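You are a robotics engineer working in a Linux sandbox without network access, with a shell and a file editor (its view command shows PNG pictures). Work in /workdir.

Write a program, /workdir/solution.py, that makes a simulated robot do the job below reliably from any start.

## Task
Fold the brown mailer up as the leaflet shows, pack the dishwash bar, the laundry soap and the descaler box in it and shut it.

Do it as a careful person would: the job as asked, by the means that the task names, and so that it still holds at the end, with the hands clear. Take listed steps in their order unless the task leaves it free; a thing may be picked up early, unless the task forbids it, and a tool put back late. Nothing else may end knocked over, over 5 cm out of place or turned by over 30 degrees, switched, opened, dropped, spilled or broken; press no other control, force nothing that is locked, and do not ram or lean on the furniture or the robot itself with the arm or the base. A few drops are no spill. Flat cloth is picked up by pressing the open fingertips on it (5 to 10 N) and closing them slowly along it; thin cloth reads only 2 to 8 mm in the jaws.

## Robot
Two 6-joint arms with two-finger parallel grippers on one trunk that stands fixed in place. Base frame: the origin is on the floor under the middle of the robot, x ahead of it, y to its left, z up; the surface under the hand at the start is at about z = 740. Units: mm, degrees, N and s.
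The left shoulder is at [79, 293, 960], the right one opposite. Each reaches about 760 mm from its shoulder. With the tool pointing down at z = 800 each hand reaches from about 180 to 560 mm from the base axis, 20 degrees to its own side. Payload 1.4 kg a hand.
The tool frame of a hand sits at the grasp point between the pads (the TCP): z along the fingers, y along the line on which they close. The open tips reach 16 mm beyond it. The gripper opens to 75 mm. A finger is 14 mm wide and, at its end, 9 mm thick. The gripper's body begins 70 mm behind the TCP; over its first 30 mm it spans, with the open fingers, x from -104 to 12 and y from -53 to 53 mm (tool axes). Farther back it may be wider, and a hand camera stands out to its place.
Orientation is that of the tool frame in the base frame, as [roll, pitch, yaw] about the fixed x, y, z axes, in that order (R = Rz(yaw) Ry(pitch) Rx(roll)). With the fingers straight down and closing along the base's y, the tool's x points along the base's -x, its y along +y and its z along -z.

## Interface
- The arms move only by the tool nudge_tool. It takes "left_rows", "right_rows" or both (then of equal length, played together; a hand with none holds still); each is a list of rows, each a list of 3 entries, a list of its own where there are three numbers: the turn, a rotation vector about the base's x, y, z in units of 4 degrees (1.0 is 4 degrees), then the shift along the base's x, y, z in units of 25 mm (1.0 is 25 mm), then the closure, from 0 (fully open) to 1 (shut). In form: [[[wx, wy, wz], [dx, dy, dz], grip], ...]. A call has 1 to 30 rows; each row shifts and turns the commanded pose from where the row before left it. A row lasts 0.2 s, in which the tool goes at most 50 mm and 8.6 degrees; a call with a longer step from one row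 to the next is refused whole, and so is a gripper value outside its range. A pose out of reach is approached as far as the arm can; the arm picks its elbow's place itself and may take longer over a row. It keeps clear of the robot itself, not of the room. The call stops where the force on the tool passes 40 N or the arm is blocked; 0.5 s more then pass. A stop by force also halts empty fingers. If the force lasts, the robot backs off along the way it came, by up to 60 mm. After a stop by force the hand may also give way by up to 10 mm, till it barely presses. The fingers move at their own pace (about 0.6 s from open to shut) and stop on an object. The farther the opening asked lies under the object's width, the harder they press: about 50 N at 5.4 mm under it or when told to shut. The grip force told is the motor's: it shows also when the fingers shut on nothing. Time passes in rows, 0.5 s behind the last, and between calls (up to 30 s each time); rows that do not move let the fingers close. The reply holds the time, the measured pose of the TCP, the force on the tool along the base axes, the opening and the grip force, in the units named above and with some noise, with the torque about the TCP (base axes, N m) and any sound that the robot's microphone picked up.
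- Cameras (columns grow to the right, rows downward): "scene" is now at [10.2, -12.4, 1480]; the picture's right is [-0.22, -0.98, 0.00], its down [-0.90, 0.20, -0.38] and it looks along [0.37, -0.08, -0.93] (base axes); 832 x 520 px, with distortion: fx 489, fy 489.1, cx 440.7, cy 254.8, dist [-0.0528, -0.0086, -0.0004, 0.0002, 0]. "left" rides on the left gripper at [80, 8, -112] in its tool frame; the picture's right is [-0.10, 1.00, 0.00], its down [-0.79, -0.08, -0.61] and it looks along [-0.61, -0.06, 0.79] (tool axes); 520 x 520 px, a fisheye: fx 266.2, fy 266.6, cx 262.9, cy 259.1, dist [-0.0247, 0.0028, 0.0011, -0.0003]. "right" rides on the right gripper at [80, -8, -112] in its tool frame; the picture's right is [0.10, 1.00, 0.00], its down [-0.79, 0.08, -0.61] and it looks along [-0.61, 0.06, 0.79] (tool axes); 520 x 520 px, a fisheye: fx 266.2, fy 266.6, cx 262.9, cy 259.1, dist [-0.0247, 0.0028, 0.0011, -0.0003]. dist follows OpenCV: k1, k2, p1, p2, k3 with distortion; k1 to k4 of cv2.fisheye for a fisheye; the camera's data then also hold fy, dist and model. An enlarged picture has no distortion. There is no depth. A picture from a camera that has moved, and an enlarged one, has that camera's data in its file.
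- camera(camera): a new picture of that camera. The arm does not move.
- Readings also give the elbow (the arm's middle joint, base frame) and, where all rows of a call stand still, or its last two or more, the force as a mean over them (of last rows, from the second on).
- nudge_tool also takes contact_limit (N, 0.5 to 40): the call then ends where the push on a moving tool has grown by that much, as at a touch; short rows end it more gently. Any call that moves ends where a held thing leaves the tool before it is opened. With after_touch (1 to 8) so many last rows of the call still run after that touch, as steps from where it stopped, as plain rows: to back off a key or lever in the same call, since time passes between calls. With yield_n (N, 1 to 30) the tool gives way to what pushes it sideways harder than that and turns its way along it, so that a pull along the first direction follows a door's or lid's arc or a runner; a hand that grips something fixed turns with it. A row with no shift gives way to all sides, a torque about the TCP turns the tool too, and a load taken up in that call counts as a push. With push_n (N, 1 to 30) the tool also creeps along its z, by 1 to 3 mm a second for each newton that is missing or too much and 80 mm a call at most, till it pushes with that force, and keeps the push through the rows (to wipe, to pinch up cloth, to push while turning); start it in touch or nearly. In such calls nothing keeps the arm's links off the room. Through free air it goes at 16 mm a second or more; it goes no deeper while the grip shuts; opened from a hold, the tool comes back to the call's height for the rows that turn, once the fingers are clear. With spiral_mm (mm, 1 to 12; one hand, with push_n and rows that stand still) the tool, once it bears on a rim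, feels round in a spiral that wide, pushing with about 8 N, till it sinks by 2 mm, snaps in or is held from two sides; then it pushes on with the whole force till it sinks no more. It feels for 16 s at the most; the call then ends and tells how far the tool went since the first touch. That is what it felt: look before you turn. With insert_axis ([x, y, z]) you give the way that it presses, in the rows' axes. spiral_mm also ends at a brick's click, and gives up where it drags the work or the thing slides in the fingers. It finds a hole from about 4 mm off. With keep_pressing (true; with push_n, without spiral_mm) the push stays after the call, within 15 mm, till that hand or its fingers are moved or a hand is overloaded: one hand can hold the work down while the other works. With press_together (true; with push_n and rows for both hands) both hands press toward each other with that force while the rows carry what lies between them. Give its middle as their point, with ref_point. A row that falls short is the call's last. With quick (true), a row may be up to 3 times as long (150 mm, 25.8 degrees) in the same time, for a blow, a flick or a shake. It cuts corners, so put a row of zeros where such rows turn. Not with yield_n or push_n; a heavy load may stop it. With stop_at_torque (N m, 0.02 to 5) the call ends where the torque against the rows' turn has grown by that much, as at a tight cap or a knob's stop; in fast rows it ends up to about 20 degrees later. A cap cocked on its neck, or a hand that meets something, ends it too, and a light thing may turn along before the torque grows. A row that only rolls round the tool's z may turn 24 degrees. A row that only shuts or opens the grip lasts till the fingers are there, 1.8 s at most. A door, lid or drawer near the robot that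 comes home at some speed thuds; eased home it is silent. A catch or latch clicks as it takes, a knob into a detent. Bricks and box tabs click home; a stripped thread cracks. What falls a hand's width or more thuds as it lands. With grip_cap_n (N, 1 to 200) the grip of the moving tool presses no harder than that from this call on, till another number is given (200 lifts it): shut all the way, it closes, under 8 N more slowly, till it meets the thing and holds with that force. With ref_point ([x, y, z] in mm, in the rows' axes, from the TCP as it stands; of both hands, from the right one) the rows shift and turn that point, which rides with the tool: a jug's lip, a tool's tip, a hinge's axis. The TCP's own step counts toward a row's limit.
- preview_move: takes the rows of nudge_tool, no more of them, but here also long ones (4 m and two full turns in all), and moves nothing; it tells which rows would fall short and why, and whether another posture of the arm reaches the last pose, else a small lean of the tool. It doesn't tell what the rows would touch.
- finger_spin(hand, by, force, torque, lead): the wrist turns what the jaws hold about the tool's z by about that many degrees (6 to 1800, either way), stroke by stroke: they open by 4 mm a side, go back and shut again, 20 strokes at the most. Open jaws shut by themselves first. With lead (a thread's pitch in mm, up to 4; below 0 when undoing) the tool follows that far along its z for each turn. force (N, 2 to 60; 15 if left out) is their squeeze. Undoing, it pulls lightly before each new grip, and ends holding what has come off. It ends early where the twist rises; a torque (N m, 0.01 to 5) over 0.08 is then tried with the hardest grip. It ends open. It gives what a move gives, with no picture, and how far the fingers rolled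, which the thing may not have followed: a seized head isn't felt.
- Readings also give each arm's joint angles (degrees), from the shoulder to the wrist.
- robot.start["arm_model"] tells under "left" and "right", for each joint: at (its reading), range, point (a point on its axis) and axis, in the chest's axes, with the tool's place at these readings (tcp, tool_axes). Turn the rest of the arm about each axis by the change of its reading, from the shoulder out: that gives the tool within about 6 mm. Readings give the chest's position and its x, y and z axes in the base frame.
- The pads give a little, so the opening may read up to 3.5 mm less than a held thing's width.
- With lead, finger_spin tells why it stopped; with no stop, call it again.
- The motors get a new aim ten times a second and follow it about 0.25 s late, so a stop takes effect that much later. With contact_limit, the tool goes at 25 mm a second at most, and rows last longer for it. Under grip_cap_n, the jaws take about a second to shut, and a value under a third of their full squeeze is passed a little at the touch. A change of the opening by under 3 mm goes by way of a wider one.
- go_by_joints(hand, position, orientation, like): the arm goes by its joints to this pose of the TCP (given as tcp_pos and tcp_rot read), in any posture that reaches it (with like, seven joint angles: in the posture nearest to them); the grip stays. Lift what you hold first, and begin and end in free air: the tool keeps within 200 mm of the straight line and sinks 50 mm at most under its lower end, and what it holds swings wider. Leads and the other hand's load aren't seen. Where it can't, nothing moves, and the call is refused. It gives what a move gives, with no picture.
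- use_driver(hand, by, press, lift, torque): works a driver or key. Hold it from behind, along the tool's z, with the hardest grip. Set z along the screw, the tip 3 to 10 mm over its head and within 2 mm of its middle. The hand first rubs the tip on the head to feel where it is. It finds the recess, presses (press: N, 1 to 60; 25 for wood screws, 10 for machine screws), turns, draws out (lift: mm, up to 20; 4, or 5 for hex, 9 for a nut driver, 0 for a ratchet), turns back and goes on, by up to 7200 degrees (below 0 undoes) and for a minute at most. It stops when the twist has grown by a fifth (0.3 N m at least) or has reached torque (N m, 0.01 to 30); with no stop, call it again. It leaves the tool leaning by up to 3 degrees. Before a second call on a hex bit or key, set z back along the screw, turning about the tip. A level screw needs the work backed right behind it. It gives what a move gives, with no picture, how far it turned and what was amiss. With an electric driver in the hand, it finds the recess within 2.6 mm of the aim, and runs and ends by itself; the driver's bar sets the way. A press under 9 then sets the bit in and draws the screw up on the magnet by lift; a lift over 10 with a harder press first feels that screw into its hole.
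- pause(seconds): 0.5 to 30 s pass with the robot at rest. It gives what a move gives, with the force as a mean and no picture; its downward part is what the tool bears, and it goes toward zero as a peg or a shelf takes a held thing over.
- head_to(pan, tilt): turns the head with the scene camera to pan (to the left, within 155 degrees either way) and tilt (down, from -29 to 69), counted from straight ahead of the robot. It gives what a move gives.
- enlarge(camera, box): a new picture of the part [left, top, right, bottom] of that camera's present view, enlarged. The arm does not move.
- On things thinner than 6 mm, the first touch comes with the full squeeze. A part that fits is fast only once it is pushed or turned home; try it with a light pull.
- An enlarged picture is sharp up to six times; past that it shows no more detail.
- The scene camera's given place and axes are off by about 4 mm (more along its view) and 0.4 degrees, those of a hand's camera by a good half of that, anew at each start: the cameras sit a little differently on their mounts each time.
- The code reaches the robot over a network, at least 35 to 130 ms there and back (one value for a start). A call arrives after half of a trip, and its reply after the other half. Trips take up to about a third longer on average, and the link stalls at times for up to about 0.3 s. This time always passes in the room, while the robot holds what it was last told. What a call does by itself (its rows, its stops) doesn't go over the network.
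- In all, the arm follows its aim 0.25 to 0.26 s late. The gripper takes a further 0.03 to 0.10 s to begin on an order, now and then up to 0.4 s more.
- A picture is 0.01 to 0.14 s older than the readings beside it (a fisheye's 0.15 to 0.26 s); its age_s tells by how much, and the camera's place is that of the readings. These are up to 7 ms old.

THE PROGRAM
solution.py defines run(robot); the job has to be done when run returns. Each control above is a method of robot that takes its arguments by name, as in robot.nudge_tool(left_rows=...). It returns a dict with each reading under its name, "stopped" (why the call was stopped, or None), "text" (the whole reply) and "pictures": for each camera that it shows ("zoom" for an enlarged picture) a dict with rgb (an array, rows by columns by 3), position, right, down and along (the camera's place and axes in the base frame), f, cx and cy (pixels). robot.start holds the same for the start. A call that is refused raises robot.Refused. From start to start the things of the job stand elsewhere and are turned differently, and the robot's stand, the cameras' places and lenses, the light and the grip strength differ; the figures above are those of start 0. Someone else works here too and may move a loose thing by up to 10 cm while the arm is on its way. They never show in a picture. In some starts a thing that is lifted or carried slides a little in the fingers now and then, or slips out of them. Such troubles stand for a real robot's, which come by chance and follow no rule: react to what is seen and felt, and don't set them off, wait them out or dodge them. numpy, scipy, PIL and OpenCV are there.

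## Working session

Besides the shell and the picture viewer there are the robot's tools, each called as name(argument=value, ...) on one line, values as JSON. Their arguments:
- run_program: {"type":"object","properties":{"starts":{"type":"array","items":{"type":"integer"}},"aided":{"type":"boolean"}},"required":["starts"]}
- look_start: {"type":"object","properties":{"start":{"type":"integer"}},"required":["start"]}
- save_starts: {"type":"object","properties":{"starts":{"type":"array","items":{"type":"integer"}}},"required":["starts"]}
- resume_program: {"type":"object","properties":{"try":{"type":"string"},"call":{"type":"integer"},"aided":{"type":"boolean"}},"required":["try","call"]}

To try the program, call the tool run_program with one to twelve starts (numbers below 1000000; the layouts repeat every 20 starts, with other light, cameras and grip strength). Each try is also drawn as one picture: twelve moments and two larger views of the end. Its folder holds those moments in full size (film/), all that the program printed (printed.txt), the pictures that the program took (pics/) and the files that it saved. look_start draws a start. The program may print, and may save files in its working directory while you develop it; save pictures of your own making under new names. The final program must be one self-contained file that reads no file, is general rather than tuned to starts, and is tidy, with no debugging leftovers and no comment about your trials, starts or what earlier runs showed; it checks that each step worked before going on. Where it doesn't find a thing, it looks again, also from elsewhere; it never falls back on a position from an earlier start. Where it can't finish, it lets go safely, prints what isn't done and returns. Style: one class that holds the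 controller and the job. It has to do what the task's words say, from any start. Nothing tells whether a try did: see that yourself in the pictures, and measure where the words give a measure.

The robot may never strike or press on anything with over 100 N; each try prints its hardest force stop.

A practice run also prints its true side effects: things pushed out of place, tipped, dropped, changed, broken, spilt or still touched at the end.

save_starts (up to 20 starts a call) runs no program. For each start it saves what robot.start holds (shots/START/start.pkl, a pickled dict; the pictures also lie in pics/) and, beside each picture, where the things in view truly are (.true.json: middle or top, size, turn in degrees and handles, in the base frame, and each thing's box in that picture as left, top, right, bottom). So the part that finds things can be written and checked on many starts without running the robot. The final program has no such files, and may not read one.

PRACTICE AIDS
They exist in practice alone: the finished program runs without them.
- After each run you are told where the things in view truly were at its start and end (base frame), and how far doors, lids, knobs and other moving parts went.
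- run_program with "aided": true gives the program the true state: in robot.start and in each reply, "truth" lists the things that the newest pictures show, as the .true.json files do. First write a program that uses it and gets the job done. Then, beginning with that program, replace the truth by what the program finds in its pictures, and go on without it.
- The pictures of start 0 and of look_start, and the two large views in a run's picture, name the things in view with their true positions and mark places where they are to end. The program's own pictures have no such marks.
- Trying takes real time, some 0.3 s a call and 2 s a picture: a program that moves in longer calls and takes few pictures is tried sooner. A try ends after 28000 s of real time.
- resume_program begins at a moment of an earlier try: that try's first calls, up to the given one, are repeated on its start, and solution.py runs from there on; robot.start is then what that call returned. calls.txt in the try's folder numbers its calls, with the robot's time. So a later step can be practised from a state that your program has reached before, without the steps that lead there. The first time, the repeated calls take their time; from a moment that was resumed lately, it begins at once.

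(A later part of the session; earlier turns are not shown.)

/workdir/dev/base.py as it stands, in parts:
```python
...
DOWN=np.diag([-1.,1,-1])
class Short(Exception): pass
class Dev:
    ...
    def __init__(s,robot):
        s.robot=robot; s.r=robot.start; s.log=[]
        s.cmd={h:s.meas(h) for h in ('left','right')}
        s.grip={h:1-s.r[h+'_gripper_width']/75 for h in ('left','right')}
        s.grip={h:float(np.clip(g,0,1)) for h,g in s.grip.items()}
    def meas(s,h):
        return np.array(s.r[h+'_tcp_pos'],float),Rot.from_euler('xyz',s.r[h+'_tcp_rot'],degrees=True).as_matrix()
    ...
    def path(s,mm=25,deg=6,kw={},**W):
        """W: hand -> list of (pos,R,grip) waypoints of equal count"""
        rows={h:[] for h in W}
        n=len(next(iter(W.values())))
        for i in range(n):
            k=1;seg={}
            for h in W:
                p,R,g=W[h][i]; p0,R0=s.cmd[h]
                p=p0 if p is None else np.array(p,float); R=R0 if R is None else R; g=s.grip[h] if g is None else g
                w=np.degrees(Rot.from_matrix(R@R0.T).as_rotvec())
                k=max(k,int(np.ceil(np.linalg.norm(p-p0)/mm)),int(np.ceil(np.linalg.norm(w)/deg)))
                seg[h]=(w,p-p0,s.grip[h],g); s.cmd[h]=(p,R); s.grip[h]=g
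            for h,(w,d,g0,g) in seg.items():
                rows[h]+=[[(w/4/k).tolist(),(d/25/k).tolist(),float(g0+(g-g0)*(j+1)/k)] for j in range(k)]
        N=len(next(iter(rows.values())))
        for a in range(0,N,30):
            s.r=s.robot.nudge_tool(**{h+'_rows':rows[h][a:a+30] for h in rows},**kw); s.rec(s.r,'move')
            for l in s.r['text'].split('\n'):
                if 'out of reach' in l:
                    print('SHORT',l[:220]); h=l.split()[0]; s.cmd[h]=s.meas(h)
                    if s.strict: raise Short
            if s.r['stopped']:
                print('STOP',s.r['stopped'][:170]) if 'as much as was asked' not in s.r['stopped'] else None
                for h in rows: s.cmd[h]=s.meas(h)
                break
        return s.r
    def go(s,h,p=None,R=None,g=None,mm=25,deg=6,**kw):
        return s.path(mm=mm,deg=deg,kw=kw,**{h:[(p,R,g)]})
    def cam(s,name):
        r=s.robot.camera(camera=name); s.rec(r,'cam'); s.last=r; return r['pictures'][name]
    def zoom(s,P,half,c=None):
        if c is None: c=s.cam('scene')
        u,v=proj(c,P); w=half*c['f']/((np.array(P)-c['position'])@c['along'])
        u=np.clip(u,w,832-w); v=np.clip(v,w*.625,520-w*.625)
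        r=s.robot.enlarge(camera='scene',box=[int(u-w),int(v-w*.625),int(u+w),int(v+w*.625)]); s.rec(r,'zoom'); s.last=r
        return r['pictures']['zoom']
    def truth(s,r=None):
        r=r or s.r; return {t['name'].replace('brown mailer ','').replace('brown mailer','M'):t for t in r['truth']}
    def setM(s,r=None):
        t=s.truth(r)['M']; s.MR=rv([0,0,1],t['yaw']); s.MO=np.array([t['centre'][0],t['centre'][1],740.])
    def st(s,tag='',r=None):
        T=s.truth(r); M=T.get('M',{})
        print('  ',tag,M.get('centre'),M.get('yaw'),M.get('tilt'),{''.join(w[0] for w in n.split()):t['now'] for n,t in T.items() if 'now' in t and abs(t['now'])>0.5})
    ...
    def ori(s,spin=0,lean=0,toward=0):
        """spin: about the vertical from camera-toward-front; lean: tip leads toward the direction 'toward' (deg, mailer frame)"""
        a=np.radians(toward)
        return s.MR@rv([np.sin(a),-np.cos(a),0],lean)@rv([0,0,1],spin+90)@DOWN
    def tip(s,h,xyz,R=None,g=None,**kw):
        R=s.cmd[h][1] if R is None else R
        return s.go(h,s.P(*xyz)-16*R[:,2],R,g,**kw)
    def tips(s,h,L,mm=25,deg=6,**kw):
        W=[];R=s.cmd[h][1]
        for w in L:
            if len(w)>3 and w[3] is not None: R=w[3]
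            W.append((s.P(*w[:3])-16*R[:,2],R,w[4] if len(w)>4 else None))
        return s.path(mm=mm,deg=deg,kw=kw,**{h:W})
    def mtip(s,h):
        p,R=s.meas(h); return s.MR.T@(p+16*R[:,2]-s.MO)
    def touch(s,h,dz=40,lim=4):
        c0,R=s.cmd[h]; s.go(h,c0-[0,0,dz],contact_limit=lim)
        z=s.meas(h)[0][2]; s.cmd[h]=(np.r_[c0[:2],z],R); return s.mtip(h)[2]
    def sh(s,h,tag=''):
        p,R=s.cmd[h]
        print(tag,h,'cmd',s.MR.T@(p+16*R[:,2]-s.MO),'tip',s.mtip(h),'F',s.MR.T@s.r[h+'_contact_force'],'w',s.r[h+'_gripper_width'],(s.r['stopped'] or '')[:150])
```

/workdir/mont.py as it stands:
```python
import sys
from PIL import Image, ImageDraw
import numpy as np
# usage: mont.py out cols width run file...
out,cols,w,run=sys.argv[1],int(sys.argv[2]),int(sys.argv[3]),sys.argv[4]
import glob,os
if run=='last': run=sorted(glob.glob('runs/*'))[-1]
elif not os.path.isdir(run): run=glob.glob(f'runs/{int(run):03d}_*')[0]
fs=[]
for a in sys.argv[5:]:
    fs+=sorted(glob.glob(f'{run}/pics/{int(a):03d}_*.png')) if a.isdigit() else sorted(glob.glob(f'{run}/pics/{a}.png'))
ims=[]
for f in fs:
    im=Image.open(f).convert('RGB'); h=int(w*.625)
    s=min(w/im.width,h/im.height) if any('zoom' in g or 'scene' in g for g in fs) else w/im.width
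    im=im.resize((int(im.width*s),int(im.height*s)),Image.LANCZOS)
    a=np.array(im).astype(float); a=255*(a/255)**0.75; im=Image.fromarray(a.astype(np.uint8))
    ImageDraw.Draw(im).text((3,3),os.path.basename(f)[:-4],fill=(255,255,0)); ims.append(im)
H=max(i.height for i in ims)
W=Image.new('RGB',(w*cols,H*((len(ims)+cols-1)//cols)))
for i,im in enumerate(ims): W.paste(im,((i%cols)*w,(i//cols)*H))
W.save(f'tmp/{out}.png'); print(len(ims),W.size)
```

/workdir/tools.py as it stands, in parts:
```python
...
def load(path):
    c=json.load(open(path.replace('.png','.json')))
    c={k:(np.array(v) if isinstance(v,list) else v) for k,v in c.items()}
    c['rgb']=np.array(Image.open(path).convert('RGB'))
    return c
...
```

View /workdir/tmp/a.png

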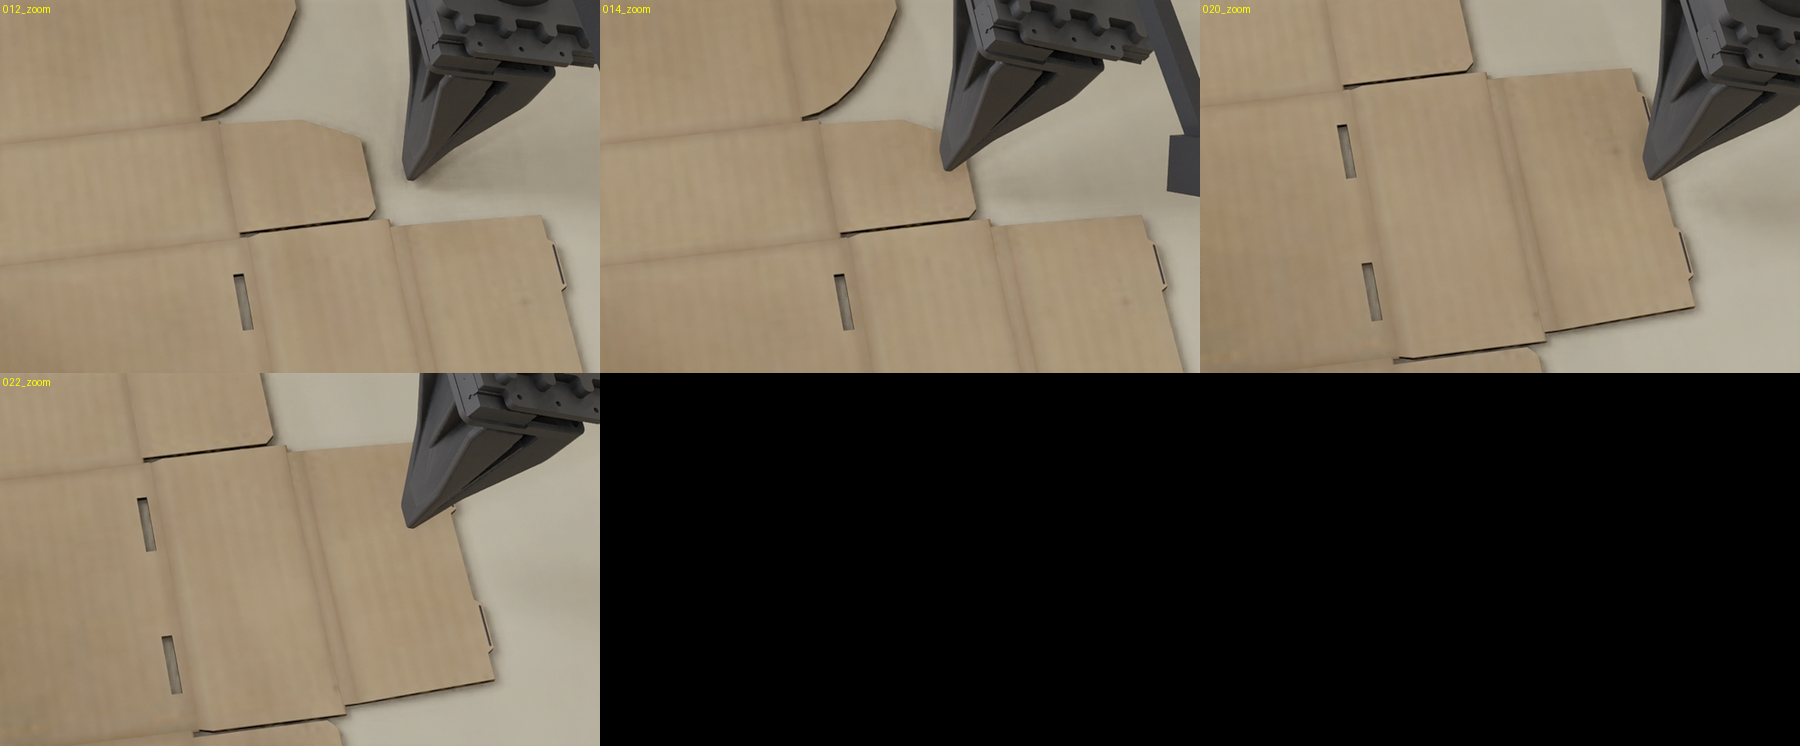

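```bash
cd /workdir; cat > kin.py <<'E'
import numpy as np, pickle
from scipy.spatial.transform import Rotation as Rot
np.set_printoptions(precision=2,suppress=True,linewidth=200)
AM=pickle.load(open('/workdir/shots/0/start.pkl','rb'))['arm_model']
J=[0,1,3,4,5,6]
def rotm(a,t):
    K=np.array([[0,-a[2],a[1]],[a[2],0,-a[0]],[-a[1],a[0],0]]); return np.eye(3)+np.sin(t)*K+(1-np.cos(t))*K@K
class Kin:
    def __init__(s,h,AM=AM):
        m=AM[h]; s.q0=np.array(m['at'])[J]; s.rng=np.array(m['range'])[J]
        s.pt=np.array(m['point'])[J]+[0,0,960]; s.ax=np.array(m['axis'])[J]; s.ax/=np.linalg.norm(s.ax,axis=1)[:,None]
        s.p0=np.array(m['tcp'])+[0,0,960]; s.R0=Rot.from_matrix(np.array(m['tool_axes']).T).as_matrix()
    def fk(s,q):
        R=np.eye(3);t=np.zeros(3);P=[];A=[]
        for i in range(6):
            P.append(R@s.pt[i]+t);A.append(R@s.ax[i])
            r=rotm(s.ax[i],np.radians(q[i]-s.q0[i])); t=t+R@(s.pt[i]-r@s.pt[i]); R=R@r
        return R@s.p0+t,R@s.R0,np.array(P),np.array(A)
    def jac(s,q,pt=None):
        p,R,P,A=s.fk(q); return np.vstack([np.cross(A,(p if pt is None else pt)-P).T,A.T])
    def ik(s,p,R,q=None,n=40):
        q=np.array(s.q0 if q is None else q,float)
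        for _ in range(n):
            p1,R1,P,A=s.fk(q); e=np.r_[p-p1,200*Rot.from_matrix(R@R1.T).as_rotvec()]
            if np.linalg.norm(e)<.02: break
            Jm=np.vstack([np.cross(A,p1-P).T,200*A.T]); dq=np.degrees(np.linalg.solve(Jm.T@Jm+25*np.eye(6),Jm.T@e))
            q=np.clip(q+dq*min(1,20/np.abs(dq).max()),s.rng[:,0],s.rng[:,1])
        return q,np.linalg.norm(e)
E
python3 - <<'E'
import sys,glob; sys.path.insert(0,'/workdir')
from kin import *
K=Kin('right')
for run,idx in (('004',range(25,50)),('008',range(4,18))):
  L=pickle.load(open(glob.glob(f'/workdir/runs/{run}*')[0]+'/log.pkl','rb'))
  for i in idx:
    if i>=len(L): break
    tag,r,cmd,_=L[i]
    if tag!='move' or r['stopped']: continue
    q=np.array(r['right_joint angles'])[J]; p,R,_,_=K.fk(q)
    pm=np.array(r['right_tcp_pos']);Rm=Rot.from_euler('xyz',r['right_tcp_rot'],degrees=True).as_matrix()
    qm,_=K.ik(pm,Rm,q); qc,e=K.ik(*cmd['right'],q)
    Jm=K.jac(q); tau=Jm[:3].T@r['right_contact_force']/1000+Jm[3:].T@r['right_moment']
    print(i,'fkerr',p-pm,'dq',qm-qc,'tau',tau)
E
```

```text
26 fkerr [0.37 0.02 0.26] dq [ 0.51 -0.26  0.09  0.04 -0.04  0.11] tau [-0.14 -0.19  0.09  0.21  0.09 -0.03]
27 fkerr [ 0.15  0.05 -0.15] dq [ 0.45 -0.15  0.02  0.09 -0.09  0.15] tau [-0.22 -0.2  -0.23 -0.06  0.1  -0.02]
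28 fkerr [-0.42  0.01 -0.06] dq [ 0.32  0.03 -0.05 -0.02 -0.09  0.02] tau [ 0.01 -0.28  0.04  0.2  -0.05  0.01]
29 fkerr [-0.33 -0.22 -0.45] dq [ 0.5  -0.14  0.19 -0.05 -0.    0.2 ] tau [-0.37 -0.03  0.49  0.43  0.18 -0.05]
30 fkerr [-0.58 -0.13 -0.23] dq [ 0.38 -0.13  0.02  0.11 -0.    0.08] tau [ 0.13 -0.1   0.1   0.15 -0.11  0.03]
31 fkerr [-0.    0.01  0.2 ] dq [ 0.4  -0.15  0.18 -0.03 -0.    0.1 ] tau [ 0.34  0.06  0.4   0.33 -0.19  0.01]
32 fkerr [-0.1  -0.24  0.35] dq [ 0.31 -0.37 -0.06  0.52 -0.05  0.11] tau [-0.08 -1.1   0.14  0.65  0.   -0.06]
33 fkerr [ 0.11 -0.09  0.02] dq [ 0.41 -0.76 -0.16  1.1  -0.09  0.11] tau [-0.19 -3.36 -1.23  0.74 -0.08 -0.05]
34 fkerr [-0.11 -0.23 -0.33] dq [ 0.45 -0.95 -0.56  2.   -0.14  0.05] tau [-0.12 -5.03 -2.04  0.92 -0.24 -0.04]
35 fkerr [-0.09 -0.12 -0.23] dq [ 0.24 -1.25 -0.76  3.31 -0.55 -0.17] tau [-0.42 -8.79 -4.32  1.01 -0.29 -0.04]
36 fkerr [-0.29 -0.27  0.01] dq [ 0.22 -1.45 -0.75  4.03 -0.6  -0.19] tau [ -0.79 -10.41  -5.98   0.51  -0.21  -0.05]
37 fkerr [-0.42 -0.01  0.04] dq [ 0.22 -1.45 -0.75  4.03 -0.6  -0.19] tau [ -0.8  -10.2   -5.62   0.71  -0.2   -0.02]
38 fkerr [-0.42 -0.01  0.04] dq [ 0.18 -1.48 -0.7   3.96 -0.69 -0.24] tau [ -0.48 -10.51  -5.87   0.71  -0.38   0.01]
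41 fkerr [-0.16 -0.21 -0.24] dq [ 0.19 -1.24 -0.77  4.87 -1.21 -0.25] tau [-0.47 -9.69 -4.73  1.23 -0.42 -0.05]
42 fkerr [0.61 0.35 0.18] dq [ 0.23 -1.47 -0.55  5.42 -1.69 -0.12] tau [-0.56 -9.15 -4.31  1.34 -0.36 -0.06]
43 fkerr [0.26 0.56 0.31] dq [ 0.24 -1.37 -0.52  6.11 -2.07 -0.13] tau [-0.44 -9.17 -4.2   1.49 -0.47 -0.04]
44 fkerr [-0.15 -0.17 -0.11] dq [ 0.26 -1.39 -0.57  6.87 -2.49 -0.04] tau [-0.14 -8.98 -3.95  1.65 -0.64 -0.01]
45 fkerr [-0.02 -0.25 -0.06] dq [ 0.46 -1.17 -0.43  8.1  -3.1   0.18] tau [ 0.29 -7.33 -2.67  1.91 -0.78 -0.06]
47 fkerr [ 0.06  0.18 -0.11] dq [ 0.45  0.1   0.23 -0.28 -0.36  0.15] tau [ 0.07  0.34  0.43  0.16 -0.01 -0.04]
49 fkerr [ 0.48 -0.02  0.3 ] dq [0. 0. 0. 0. 0. 0.] tau [-0.02 -0.87 -0.85 -0.29 -0.05  0.03]
5 fkerr [ 0.3  -0.51 -0.1 ] dq [-0.01 -0.41  0.17  0.3   0.6   0.09] tau [ 0.06  0.06  0.08  0.03  0.04 -0.05]
7 fkerr [-0.07  0.04  0.06] dq [-1.03 -0.81 -0.24  2.53  5.91 -1.63] tau [-6.01 -5.86 -2.94  0.44  1.51 -0.36]
9 fkerr [-0.22 -0.01 -0.28] dq [-0.04  0.29  0.2  -0.35  0.59  0.04] tau [ 0.03  0.1  -0.14 -0.19  0.09 -0.03]
11 fkerr [ 0.04 -0.19 -0.13] dq [-0.07  0.24  0.14 -0.09  0.27  0.31] tau [ 0.02 -0.1  -0.78 -0.54 -0.09  0.04]
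13 fkerr [ 0.13  0.01 -0.03] dq [-0.92 -0.78 -0.6   1.92  5.94 -1.72] tau [-4.71 -6.02 -3.56  0.48  1.63 -0.38]
14 fkerr [ 0.34  0.27 -0.03] dq [-0.17  0.14  0.11 -0.18  0.81 -0.13] tau [-0.12  0.17 -0.36 -0.44  0.22 -0.14]
16 fkerr [-0.34  0.14  0.12] dq [-0.11  0.22 -0.21  0.07  0.6   0.  ] tau [-0.28 -0.12 -0.57 -0.4   0.13 -0.08]
```

```bash
cd /workdir; cat > dev/e2.py <<'E'
def run(robot):
    d=Dev(robot); d.setM()
    robot.head_to(pan=-15,tilt=62)
    d.go('right',[400,-300,900],None,1)
    d.tip('left',(-60,0,40),d.ori(0,30,0),1)
    z=d.touch('left',80); d.tip('left',(-60,0,z-7)); d.sh('left')
    c=d.cam('scene')
    for lean,push in ((20,12),(10,12),(30,10),(0,14)):
        d.tip('right',(175,92,25),d.ori(0,lean,180))
        z=d.touch('right',50); d.sh('right')
        d.tip('right',(175,92,z+.7)); d.sh('right')
        d.tip('right',(167-push,92,z+.7),mm=5); d.sh('right'); d.st()
        d.zoom(d.P(160,90,5),60,c)
        def arc(a,r=62-push): return (105+r*np.cos(np.radians(a)),92,z+.7+r*np.sin(np.radians(a)))
        d.tips('right',[arc(a) for a in (3,6,10,15,20)]); d.sh('right'); d.st('nopic')
        d.zoom(d.P(150,90,15),80,c); d.st('pic',d.last)
        if abs(d.truth(d.last)['right back ear']['now'])>5: break
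    else: return
    for A in (20,40,65,90,115,140):
        d.tips('right',[arc(a,45) for a in np.arange(20,A+1,10)]+[arc(A,45)]); d.sh('right'); d.st(f'at {A}')
        if A in(90,140): d.zoom(d.P(130,80,20),130,c); d.st('pic',d.last)
        d.tips('right',[arc(a,45) for a in np.arange(A,9,-10)]); d.st('back')
    for t in (3,10):
        d.r=robot.pause(seconds=t); d.st('pause')
E
cat dev/base.py dev/e2.py > solution.py
```

```text
(no output)
```

run_program(starts=[12], aided=true)

```text
start 12: the program ran to its end; ended at 44 s after 34 calls; force stops 0; side effects: none; picture: runs/009_start12/film.png
truly, at the start (base frame, mm): brown mailer middle [376.0, -54.0, 741.0], turned -97.0 degrees; dishwash bar middle [590.0, 147.0, 752.0], turned 8.0 degrees; brown mailer inside top [380.0, -55.0, 743.0], turned -97.0 degrees; laundry soap middle [572.0, 230.0, 752.0], turned 12.0 degrees; descaler box middle [555.0, 313.0, 752.0], turned 15.0 degrees; bath cleaner card middle [296.0, 624.0, 778.0], turned -90.0 degrees; shelf divider middle [360.0, 447.0, 775.0], turned 0.0 degrees; floor wash card middle [296.0, 736.0, 778.0], turned -90.0 degrees; shelf divider middle [410.0, 447.0, 775.0], turned 0.0 degrees; brown mailer front wall middle [279.0, -42.0, 741.0], turned to 0.0 degrees (shut 90.0, open 0.0); brown mailer right front ear middle [263.0, -175.0, 741.0], turned to -0.0 degrees (shut 90.0, open 0.0); shelf divider middle [460.0, 447.0, 775.0], turned 0.0 degrees; card holder middle [295.0, 792.0, 750.0], turned -90.0 degrees; divider holder middle [460.0, 447.0, 750.0], turned -90.0 degrees; brown mailer right outer wall middle [358.0, -193.0, 741.0], turned to 0.0 degrees (shut 90.0, open 0.0); brown mailer left front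 ear middle [298.0, 92.0, 741.0], turned to -0.0 degrees (shut 90.0, open 0.0)
truly, at the end (base frame, mm): brown mailer middle [376.0, -35.0, 742.0], turned -96.0 degrees; dishwash bar middle [590.0, 147.0, 752.0], turned 9.0 degrees; brown mailer inside top [380.0, -36.0, 743.0], turned -96.0 degrees; laundry soap middle [572.0, 230.0, 752.0], turned 12.0 degrees; descaler box middle [555.0, 313.0, 752.0], turned 15.0 degrees; brown mailer right back ear middle [457.0, -180.0, 742.0], turned to 1.1 degrees (shut 90.0, open 0.0); brown mailer left outer wall middle [392.0, 104.0, 742.0], turned to 0.0 degrees (shut 90.0, open 0.0); brown mailer right wall top middle [357.0, -209.0, 742.0], turned to -0.0 degrees (shut 90.0, open 0.0); brown mailer right outer wall middle [361.0, -175.0, 742.0], turned to 0.0 degrees (shut 90.0, open 0.0); brown mailer right inner wall middle [353.0, -243.0, 742.0], turned to -0.0 degrees (shut 90.0, open 0.0); brown mailer back wall middle [474.0, -46.0, 742.0], turned to -0.0 degrees (shut 90.0, open 0.0); brown mailer front wall middle [279.0, -25.0, 742.0], turned to 0.0 degrees (shut 90.0, open 0.0); brown mailer right lid wing middle [558.0, -177.0, 742.0], turned to 0.0 degrees (shut 90.0, open 0.0); brown mailer left wall top middle [396.0, 138.0, 742.0], turned to -0.0 degrees (shut 90.0, open 0.0); brown mailer left back ear middle [488.0, 88.0, 742.0], turned to 0.0 degrees (shut 90.0, open 0.0); brown mailer left front ear middle [295.0, 109.0, 742.0], turned to 0.0 degrees (shut 90.0, open 0.0)
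truly, parts that move: brown mailer front wall turns from 90 (shut) to 0 (open) degrees: 0 at the start, 0 to 0 on the way, 0 at the end; brown mailer right front ear turns from 90 (shut) to 0 (open) degrees: -0 at the start, -0 to -0 on the way, -0 at the end; brown mailer right outer wall turns from 90 (shut) to 0 (open) degrees: 0 at the start, 0 to 0 on the way, 0 at the end; brown mailer left front ear turns from 90 (shut) to 0 (open) degrees: -0 at the start, -0 to -0 on the way, 0 at the end; brown mailer right inner wall turns from 90 (shut) to 0 (open) degrees: 0 at the start, 0 to 0 on the way, -0 at the end; brown mailer right wall top turns from 90 (shut) to 0 (open) degrees: 0 at the start, 0 to 0 on the way, -0 at the end; brown mailer right back ear turns from 90 (shut) to 0 (open) degrees: 0 at the start, 0 to 1.1 on the way, 1.1 at the end; brown mailer right lid wing turns from 90 (shut) to 0 (open) degrees: 0 at the start, 0 to 0 on the way, 0 at the end
 -0.   -3.3] tip [-59.    0.2   2. ] F [-2.4  0.   7.5] w 0.0 
 right cmd [175.   92.    3.5] tip [175.8  91.8   3.4] F [-1.4  0.8  0.4] w 0.0 stopped in row 2 (right hand): the force on the tool changed by as much as was asked; the commanded pose now lies on the row's line, as far along as t
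 right cmd [175.   92.    4.1] tip [175.4  91.7   3.5] F [0.8 1.6 0.4] w 0.0 
 right cmd [155.   92.    4.1] tip [171.8  90.5   2.4] F [7.7 2.3 8.8] w 0.0 
    [376.0, -55.0, 741.0] -97.0 0 {}
 right cmd [152.   92.   21.2] tip [154.3  91.3  18.1] F [-0.7 -0.4 -0.6] w 0.0 
   nopic [376.0, -55.0, 741.0] -97.0 0 {}
   pic [376.0, -55.0, 741.0] -97.0 0 {}
 right cmd [175.   92.    1.8] tip [175.1  91.8   1.8] F [0.2 0.6 0.8] w 0.0 stopped in row 2 (right hand): the force on the tool changed by as much as was asked; the commanded pose now lies on the row's line, as far along as t
 right cmd [175.   92.    2.5] tip [175.2  91.9   1.9] F [ 0.8 -0.8 -0.2] w 0.0 
 right cmd [155.   92.    2.5] tip [158.6  93.1   1.7] F [ 0.3 -1.3  0.3] w 0.0 
    [375.0, -42.0, 742.0] -96.0 0 {}
 right cmd [152.   92.   19.6] tip [154.8  92.5  17.5] F [ 0.4 -1.7 -0.6] w 0.0 
   nopic [375.0, -41.0, 742.0] -96.0 0 {'rbe': 1.1}
   pic [375.0, -41.0, 742.0] -96.0 0 {'rbe': 1.1}
 right cmd [175.   92.    5.8] tip [175.5  91.9   5.8] F [ 0.9  0.4 -0.4] w 0.0 stopped in row 2 (right hand): the force on the tool changed by as much as was asked; the commanded pose now lies on the row's line, as far along as t
 right cmd [175.   92.    6.5] tip [175.1  91.8   5.9] F [-0.2  0.9 -0.5] w 0.0 
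 right cmd [157.   92.    6.5] tip [166.3  90.8   5.3] F [2.1 2.5 0.9] w 0.0 
    [375.0, -41.0, 741.0] -96.0 0 {'rbe': 1.1}
 right cmd [153.9  92.   24.3] tip [155.7  91.8  21.4] F [ 0.6  1.4 -0.3] w 0.0 
   nopic [375.0, -41.0, 742.0] -96.0 0 {'rbe': 1.1}
   pic [375.0, -41.0, 742.0] -96.0 0 {'rbe': 1.1}
 right cmd [175.   92.   -0.1] tip [174.9  90.7  -0.1] F [0.1 0.3 0.1] w 0.0 stopped in row 2 (right hand): the force on the tool changed by as much as was asked; the commanded pose now lies on the row's line, as far along as t
 right cmd [175.   92.    0.6] tip [174.7  91.8   0.3] F [ 0.5 -1.4  1.1] w 0.0 
 right cmd [153.   92.    0.6] tip [154.1  90.7   0.3] F [ 1.4 -0.7  0.5] w 0.0 
    [376.0, -36.0, 741.0] -96.0 0 {'rbe': 0.7}
 right cmd [150.1  92.   17. ] tip [151.4  91.5  14.3] F [ 0.5 -0.3 -1.3] w 0.0 
   nopic [376.0, -35.0, 742.0] -96.0 0 {'rbe': 1.1}
   pic [376.0, -35.0, 742.0] -96.0 0 {'rbe': 1.1}
```

```bash
cd /workdir; python3 mont.py a 4 450 last '*zoom'
```

```text
8 (1800, 560)
```

View /workdir/tmp/a.png

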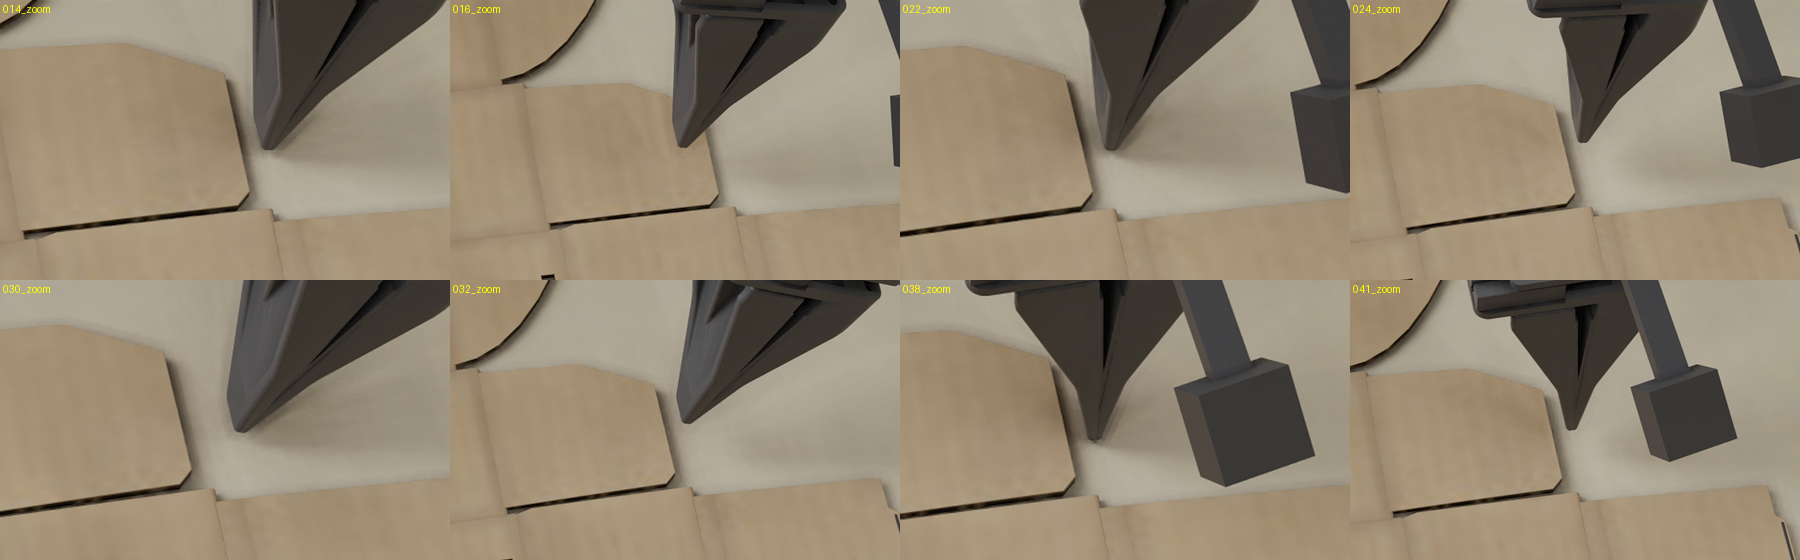

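```bash
cd /workdir; python3 - <<'E'
import pickle,glob
L=pickle.load(open(sorted(glob.glob('runs/*'))[-1]+'/log.pkl','rb'))
for i,(tag,r,cmd,p) in enumerate(L[:26]):
    if tag=='move': print(i,r['t'],r['left_tcp_pos'],r['left_tcp_rot'],r['left_contact_force'],(r['stopped'] or '')[:40])
E
```

```text
0 5.0 [281.9, 571.2, 953.5] [179.4, -0.1, -179.7] [0.1, 0.2, -0.5] 
1 10.4 [385.5, 14.7, 792.5] [-150.2, 0.2, 173.0] [-3.5, 1.1, 0.2] 
2 12.8 [384.9, 13.0, 757.5] [-149.5, -0.2, 172.9] [1.3, 0.5, -0.8] stopped in row 3 (left hand): the force 
3 13.6 [384.5, 12.6, 755.8] [-149.3, -0.4, 172.9] [0.3, 2.4, 7.5] 
5 15.5 [384.5, 12.5, 755.8] [-149.3, -0.4, 172.9] [0.4, 3.2, 7.8] 
6 17.4 [384.5, 12.2, 757.3] [-148.9, -0.4, 172.9] [-0.3, 0.8, 2.5] stopped in row 2 (right hand): the force
7 18.2 [384.5, 12.2, 757.3] [-148.9, -0.4, 172.9] [0.2, 0.2, 1.6] 
8 19.8 [384.6, 12.1, 757.3] [-148.9, -0.4, 172.9] [0.8, 0.9, 1.4] 
10 21.5 [384.5, 12.0, 757.3] [-148.9, -0.4, 172.9] [0.1, 0.8, 1.3] 
12 22.7 [384.5, 12.0, 757.3] [-148.9, -0.4, 172.9] [0.3, -0.4, 0.3] 
13 24.6 [384.7, 12.1, 757.6] [-148.8, -0.4, 173.0] [0.1, -0.2, 0.6] stopped in row 2 (right hand): the force
14 25.4 [384.7, 12.1, 757.6] [-148.8, -0.4, 173.0] [-0.5, 0.3, 0.5] 
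15 26.9 [384.1, 12.1, 757.8] [-148.8, -0.6, 172.9] [0.4, 0.4, 0.7] 
17 28.6 [384.1, 12.1, 757.8] [-148.8, -0.6, 172.9] [0.0, -0.6, 0.0] 
19 30.1 [384.1, 12.1, 757.8] [-148.8, -0.6, 172.9] [0.2, -0.3, 0.5] 
20 31.9 [384.1, 12.2, 758.0] [-148.7, -0.6, 173.0] [0.1, 0.1, 0.2] stopped in row 2 (right hand): the force
21 32.6 [384.1, 12.2, 758.0] [-148.7, -0.6, 173.0] [0.0, -0.4, -0.3] 
22 34.0 [384.1, 12.2, 758.0] [-148.7, -0.6, 173.0] [-0.4, 0.0, -0.2] 
24 35.7 [384.1, 12.2, 758.0] [-148.7, -0.6, 173.0] [0.0, 0.5, -0.6] 
```

```bash
cd /workdir; python3 - <<'E'
s=open('dev/base.py').read()
s=s.replace("for h in rows: s.cmd[h]=s.meas(h)","for h in s.cmd: s.cmd[h]=s.meas(h)")
s=s.replace("""        z=s.meas(h)[0][2]; s.cmd[h]=(np.r_[c0[:2],z],R); return s.mtip(h)[2]""","""        z=s.meas(h)[0][2]; s.cmd[h]=(np.r_[c0[:2],z],R); o='left' if h=='right' else 'right'
        s.cmd[o]=(np.r_[co[0][:2],s.meas(o)[0][2]] if abs(s.meas(o)[0][2]-co[0][2])>2.5 else co[0],co[1]) if False else s.cmd[o]
        if co[0][2]<s.meas(o)[0][2]-2.5: s.go(o,*co)
        return s.mtip(h)[2]""").replace("c0,R=s.cmd[h]; s.go(h,c0","c0,R=s.cmd[h]; co=s.cmd['left' if h=='right' else 'right']; s.go(h,c0")
s=s.replace("""        s.cmd[o]=(np.r_[co[0][:2],s.meas(o)[0][2]] if abs(s.meas(o)[0][2]-co[0][2])>2.5 else co[0],co[1]) if False else s.cmd[o]\n""","")
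open('dev/base.py','w').write(s)
s=open('dev/e2.py').read()
s=s.replace("((20,12),(10,12),(30,10),(0,14))","((12,12),(22,10),(0,14),(35,10))").replace("(175,92","(178,92").replace("z+.7","z+1.").replace("z-7","z-9").replace("d.sh('right'); d.st()","d.sh('right'); d.sh('left'); d.st()")
open('dev/e2.py','w').write(s)
E
cat dev/base.py dev/e2.py > solution.py
```

```text
(no output)
```

run_program(starts=[12], aided=true)

```text
start 12: the program ran to its end; ended at 47 s after 38 calls; force stops 0; side effects: parcel is still touched; picture: runs/010_start12/film.png
truly, at the start (base frame, mm): brown mailer middle [376.0, -54.0, 741.0], turned -97.0 degrees; dishwash bar middle [590.0, 147.0, 752.0], turned 8.0 degrees; brown mailer inside top [380.0, -55.0, 743.0], turned -97.0 degrees; laundry soap middle [572.0, 230.0, 752.0], turned 12.0 degrees; descaler box middle [555.0, 313.0, 752.0], turned 15.0 degrees; bath cleaner card middle [296.0, 624.0, 778.0], turned -90.0 degrees; shelf divider middle [360.0, 447.0, 775.0], turned 0.0 degrees; floor wash card middle [296.0, 736.0, 778.0], turned -90.0 degrees; shelf divider middle [410.0, 447.0, 775.0], turned 0.0 degrees; brown mailer front wall middle [279.0, -42.0, 741.0], turned to 0.0 degrees (shut 90.0, open 0.0); brown mailer right front ear middle [263.0, -175.0, 741.0], turned to -0.0 degrees (shut 90.0, open 0.0); shelf divider middle [460.0, 447.0, 775.0], turned 0.0 degrees; card holder middle [295.0, 792.0, 750.0], turned -90.0 degrees; divider holder middle [460.0, 447.0, 750.0], turned -90.0 degrees; brown mailer right outer wall middle [358.0, -193.0, 741.0], turned to 0.0 degrees (shut 90.0, open 0.0); brown mailer left front ear middle [298.0, 92.0, 741.0], turned to -0.0 degrees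 (shut 90.0, open 0.0)
truly, at the end (base frame, mm): brown mailer middle [375.0, -59.0, 741.0], turned -97.0 degrees; dishwash bar middle [590.0, 147.0, 752.0], turned 8.0 degrees; brown mailer inside top [379.0, -59.0, 743.0], turned -97.0 degrees; laundry soap middle [572.0, 230.0, 752.0], turned 12.0 degrees; descaler box middle [555.0, 313.0, 752.0], turned 15.0 degrees; brown mailer right back ear middle [455.0, -205.0, 742.0], turned to -0.0 degrees (shut 90.0, open 0.0); brown mailer left outer wall middle [392.0, 80.0, 741.0], turned to 0.0 degrees (shut 90.0, open 0.0); brown mailer right wall top middle [354.0, -233.0, 742.0], turned to -0.0 degrees (shut 90.0, open 0.0); brown mailer right outer wall middle [358.0, -198.0, 742.0], turned to 0.0 degrees (shut 90.0, open 0.0); brown mailer left wall top middle [397.0, 115.0, 742.0], turned to -0.0 degrees (shut 90.0, open 0.0); brown mailer right inner wall middle [350.0, -267.0, 742.0], turned to -0.0 degrees (shut 90.0, open 0.0); brown mailer right lid wing middle [555.0, -203.0, 742.0], turned to 0.0 degrees (shut 90.0, open 0.0); brown mailer left front ear middle [296.0, 87.0, 742.0], turned to 0.0 degrees (shut 90.0, open 0.0); brown mailer front wall middle [278.0, -47.0, 742.0], turned to 0.1 degrees (shut 90.0, open 0.0); brown mailer left back ear middle [488.0, 63.0, 742.0], turned to 0.0 degrees (shut 90.0, open 0.0); brown mailer back wall middle [473.0, -71.0, 741.0], turned to 0.0 degrees (shut 90.0, open 0.0)
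truly, parts that move: brown mailer front wall turns from 90 (shut) to 0 (open) degrees: 0 at the start, 0 to 0.1 on the way, 0.1 at the end; brown mailer right front ear turns from 90 (shut) to 0 (open) degrees: -0 at the start, -0 to -0 on the way, -0 at the end; brown mailer right outer wall turns from 90 (shut) to 0 (open) degrees: 0 at the start, 0 to 0 on the way, 0 at the end; brown mailer left front ear turns from 90 (shut) to 0 (open) degrees: -0 at the start, -0 to -0 on the way, 0 at the end; brown mailer right inner wall turns from 90 (shut) to 0 (open) degrees: 0 at the start, 0 to 0 on the way, -0 at the end; brown mailer right wall top turns from 90 (shut) to 0 (open) degrees: 0 at the start, 0 to 0 on the way, -0 at the end; brown mailer right back ear turns from 90 (shut) to 0 (open) degrees: 0 at the start, -0.1 to 0 on the way, -0 at the end; brown mailer right lid wing turns from 90 (shut) to 0 (open) degrees: 0 at the start, 0 to 0 on the way, 0 at the end
 left cmd [-60.   -0.   -5.4] tip [-57.9  -0.    1.2] F [-4.3 -1.9 10.4] w 0.0 
 right cmd [178.   92.    1.9] tip [179.1  92.7   1.9] F [-0.3 -0.3 -0.1] w 0.0 
 right cmd [178.   92.    2.9] tip [178.9  92.6   2.1] F [1.1 2.2 0.5] w 0.0 
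 right cmd [155.   92.    2.9] tip [169.9  91.1   1.5] F [ 5.5 -0.5  4.2] w 0.0 
 left cmd [-60.   -0.   -5.4] tip [-56.8  -0.5   1. ] F [-4.1  1.1 10.5] w 0.0 
    [376.0, -57.0, 741.0] -97.0 0 {}
 right cmd [152.  92.  20.] tip [154.   92.3  16.8] F [ 0.  -0.1 -0.9] w 0.0 
   nopic [376.0, -57.0, 741.0] -97.0 0 {}
   pic [376.0, -57.0, 741.0] -97.0 0 {}
 right cmd [178.   92.    4.4] tip [177.6  92.5   4.4] F [0.6 0.6 0.4] w 0.0 
 right cmd [178.   92.    5.4] tip [177.5  92.5   4.6] F [ 0.2 -1.1  0.4] w 0.0 
 right cmd [157.   92.    5.4] tip [166.1  91.2   4.4] F [ 6.1 -2.8  5. ] w 0.0 
 left cmd [-60.   -0.   -5.4] tip [-55.9  -0.3   1.1] F [-2.8  1.2  8.9] w 0.0 
    [376.0, -58.0, 741.0] -97.0 0 {}
 right cmd [153.9  92.   23.2] tip [156.   92.5  19.8] F [ 0.3  0.5 -1.1] w 0.0 
   nopic [376.0, -58.0, 741.0] -97.0 0 {}
   pic [376.0, -58.0, 741.0] -97.0 0 {}
 right cmd [178.   92.    2.4] tip [176.4  92.    2.3] F [ 1.  -0.1  2.2] w 0.0 
 right cmd [178.   92.    3.3] tip [176.3  92.    2.5] F [1.2 0.7 1.4] w 0.0 
 right cmd [153.   92.    3.3] tip [153.2  92.2   3.1] F [ 0.7 -2.7  0.8] w 0.0 
 left cmd [-60.   -0.   -5.4] tip [-55.4  -0.5   1.2] F [-2.2  0.4  9.2] w 0.0 
    [376.0, -58.0, 741.0] -97.0 0 {}
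 right cmd [150.1  92.   19.7] tip [149.1  91.9  17.7] F [ 0.6  0.2 -2.1] w 0.0 
   nopic [376.0, -58.0, 741.0] -97.0 0 {}
   pic [376.0, -58.0, 741.0] -97.0 0 {}
 right cmd [178.   92.    6.9] tip [176.6  91.6   7. ] F [ 0.1 -0.3 -0.2] w 0.0 
 right cmd [178.  92.   8.] tip [176.7  90.9   7.4] F [ 0.6  1.4 -0.4] w 0.0 
 right cmd [157.  92.   8.] tip [165.7  90.5   6.1] F [8.9 1.6 7.5] w 0.0 
 left cmd [-60.   -0.   -5.4] tip [-55.1  -0.4   1.1] F [-0.6  0.9  8.2] w 0.0 
    [375.0, -59.0, 741.0] -97.0 0 {}
 right cmd [153.9  92.   25.8] tip [155.   91.9  22.2] F [-0.3 -1.2 -0.4] w 0.0 
   nopic [375.0, -59.0, 741.0] -97.0 0 {}
   pic [375.0, -59.0, 741.0] -97.0 0 {}
```

```bash
cd /workdir; python3 mont.py a 4 450 last '*zoom'; cat $(ls -d runs/* | tail -1)/printed.txt | cut -c1-130 | head -14
```

```text
8 (1800, 560)
 left cmd [-60.   -0.   -5.4] tip [-57.9  -0.    1.2] F [-4.3 -1.9 10.4] w 0.0 
 right cmd [178.   92.    1.9] tip [179.1  92.7   1.9] F [-0.3 -0.3 -0.1] w 0.0 
 right cmd [178.   92.    2.9] tip [178.9  92.6   2.1] F [1.1 2.2 0.5] w 0.0 
 right cmd [155.   92.    2.9] tip [169.9  91.1   1.5] F [ 5.5 -0.5  4.2] w 0.0 
 left cmd [-60.   -0.   -5.4] tip [-56.8  -0.5   1. ] F [-4.1  1.1 10.5] w 0.0 
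    [376.0, -57.0, 741.0] -97.0 0 {}
 right cmd [152.  92.  20.] tip [154.   92.3  16.8] F [ 0.  -0.1 -0.9] w 0.0 
   nopic [376.0, -57.0, 741.0] -97.0 0 {}
   pic [376.0, -57.0, 741.0] -97.0 0 {}
 right cmd [178.   92.    4.4] tip [177.6  92.5   4.4] F [0.6 0.6 0.4] w 0.0 
 right cmd [178.   92.    5.4] tip [177.5  92.5   4.6] F [ 0.2 -1.1  0.4] w 0.0 
 right cmd [157.   92.    5.4] tip [166.1  91.2   4.4] F [ 6.1 -2.8  5. ] w 0.0 
 left cmd [-60.   -0.   -5.4] tip [-55.9  -0.3   1.1] F [-2.8  1.2  8.9] w 0.0 
    [376.0, -58.0, 741.0] -97.0 0 {}
```

View /workdir/tmp/a.png

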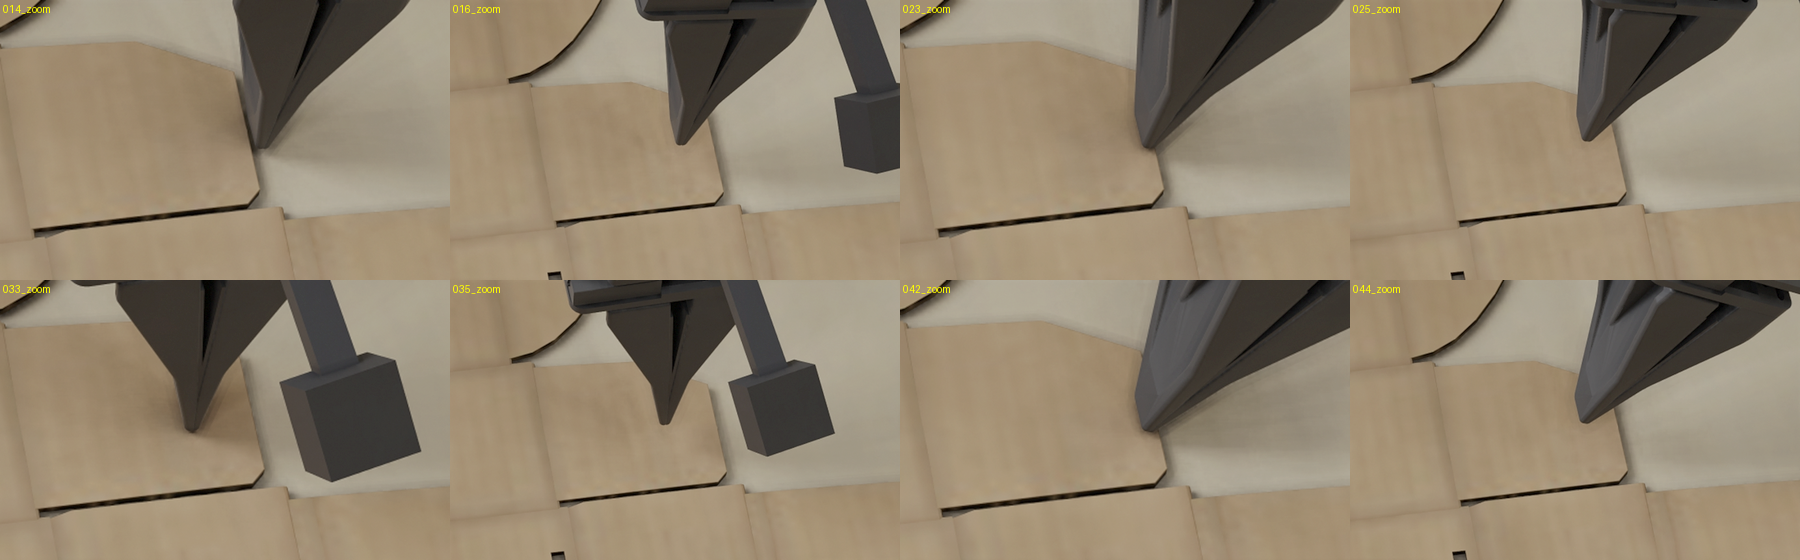

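```bash
cd /workdir; python3 - <<'E'
k=open('kin.py').read()
k=k[k.index('J=[0'):].replace('AM=AM','AM')
s=open('dev/base.py').read()
s=s.replace("class Short",k+"KQ=np.array([340,400,400,14,14,13.])\nclass Short")
s=s.replace("s.log=[]\n","s.log=[]; s.K={h:Kin(h,robot.start['arm_model']) for h in ('left','right')}; s.off={h:np.array([0,0,16.]) for h in s.K}\n")
s=s.replace("s.P(*xyz)-16*R[:,2]","s.P(*xyz)-R@s.off[h]").replace("s.P(*w[:3])-16*R[:,2]","s.P(*w[:3])-R@s.off[h]").replace("p+16*R[:,2]-s.MO","p+R@s.off[h]-s.MO")
s+='''    def press(s,h,F,pose=None):
        p,R=pose or s.cmd[h]; K=s.K[h]; q,e=K.ik(p,R,np.array(s.r[h+'_joint angles'])[J])
        Jm=K.jac(q,p+R@s.off[h]); q=q+np.degrees(Jm[:3].T@(s.MR@np.array(F,float))/1000/KQ)
        return s.go(h,*K.fk(q)[:2])
'''
open('dev/base.py','w').write(s)
E
cat > dev/e2.py <<'E'
def run(robot):
    d=Dev(robot); d.setM()
    robot.head_to(pan=-15,tilt=62)
    d.go('right',[400,-300,900],None,0)
    d.tip('left',(-60,0,40),d.ori(0,20,0),1)
    z=d.touch('left',80); d.press('left',(0,0,-14)); d.sh('left')
    c=d.cam('scene'); d.off['right']=np.array([0,-37.5,16])
    for lean,push in ((12,12),(16,16),(8,16)):
        d.tip('right',(182,92,25),d.ori(0,lean,180))
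        z=d.touch('right',50); d.sh('right')
        d.tip('right',(167-push,92,z),mm=5); d.sh('right'); d.sh('left'); d.st()
        d.zoom(d.P(160,90,5),60,c)
        def arc(a,r=62-push): return (105+r*np.cos(np.radians(a)),92,z+r*np.sin(np.radians(a)))
        d.tips('right',[arc(a) for a in (3,6,10,15,20)]); d.sh('right'); d.st('nopic')
        d.zoom(d.P(150,90,15),80,c); d.st('pic',d.last)
        if abs(d.truth(d.last)['right back ear']['now'])>5: break
    else: return
    for A in (20,40,65,90,115,140):
        d.tips('right',[arc(a,45) for a in np.arange(20,A+1,10)]+[arc(A,45)]); d.sh('right'); d.st(f'at {A}')
        if A in(90,140): d.zoom(d.P(130,80,20),130,c); d.st('pic',d.last)
        d.tips('right',[arc(a,45) for a in np.arange(A,9,-10)]); d.st('back')
    for t in (3,10):
        d.r=robot.pause(seconds=t); d.st('pause')
E
cat dev/base.py dev/e2.py > solution.py
```

```text
(no output)
```

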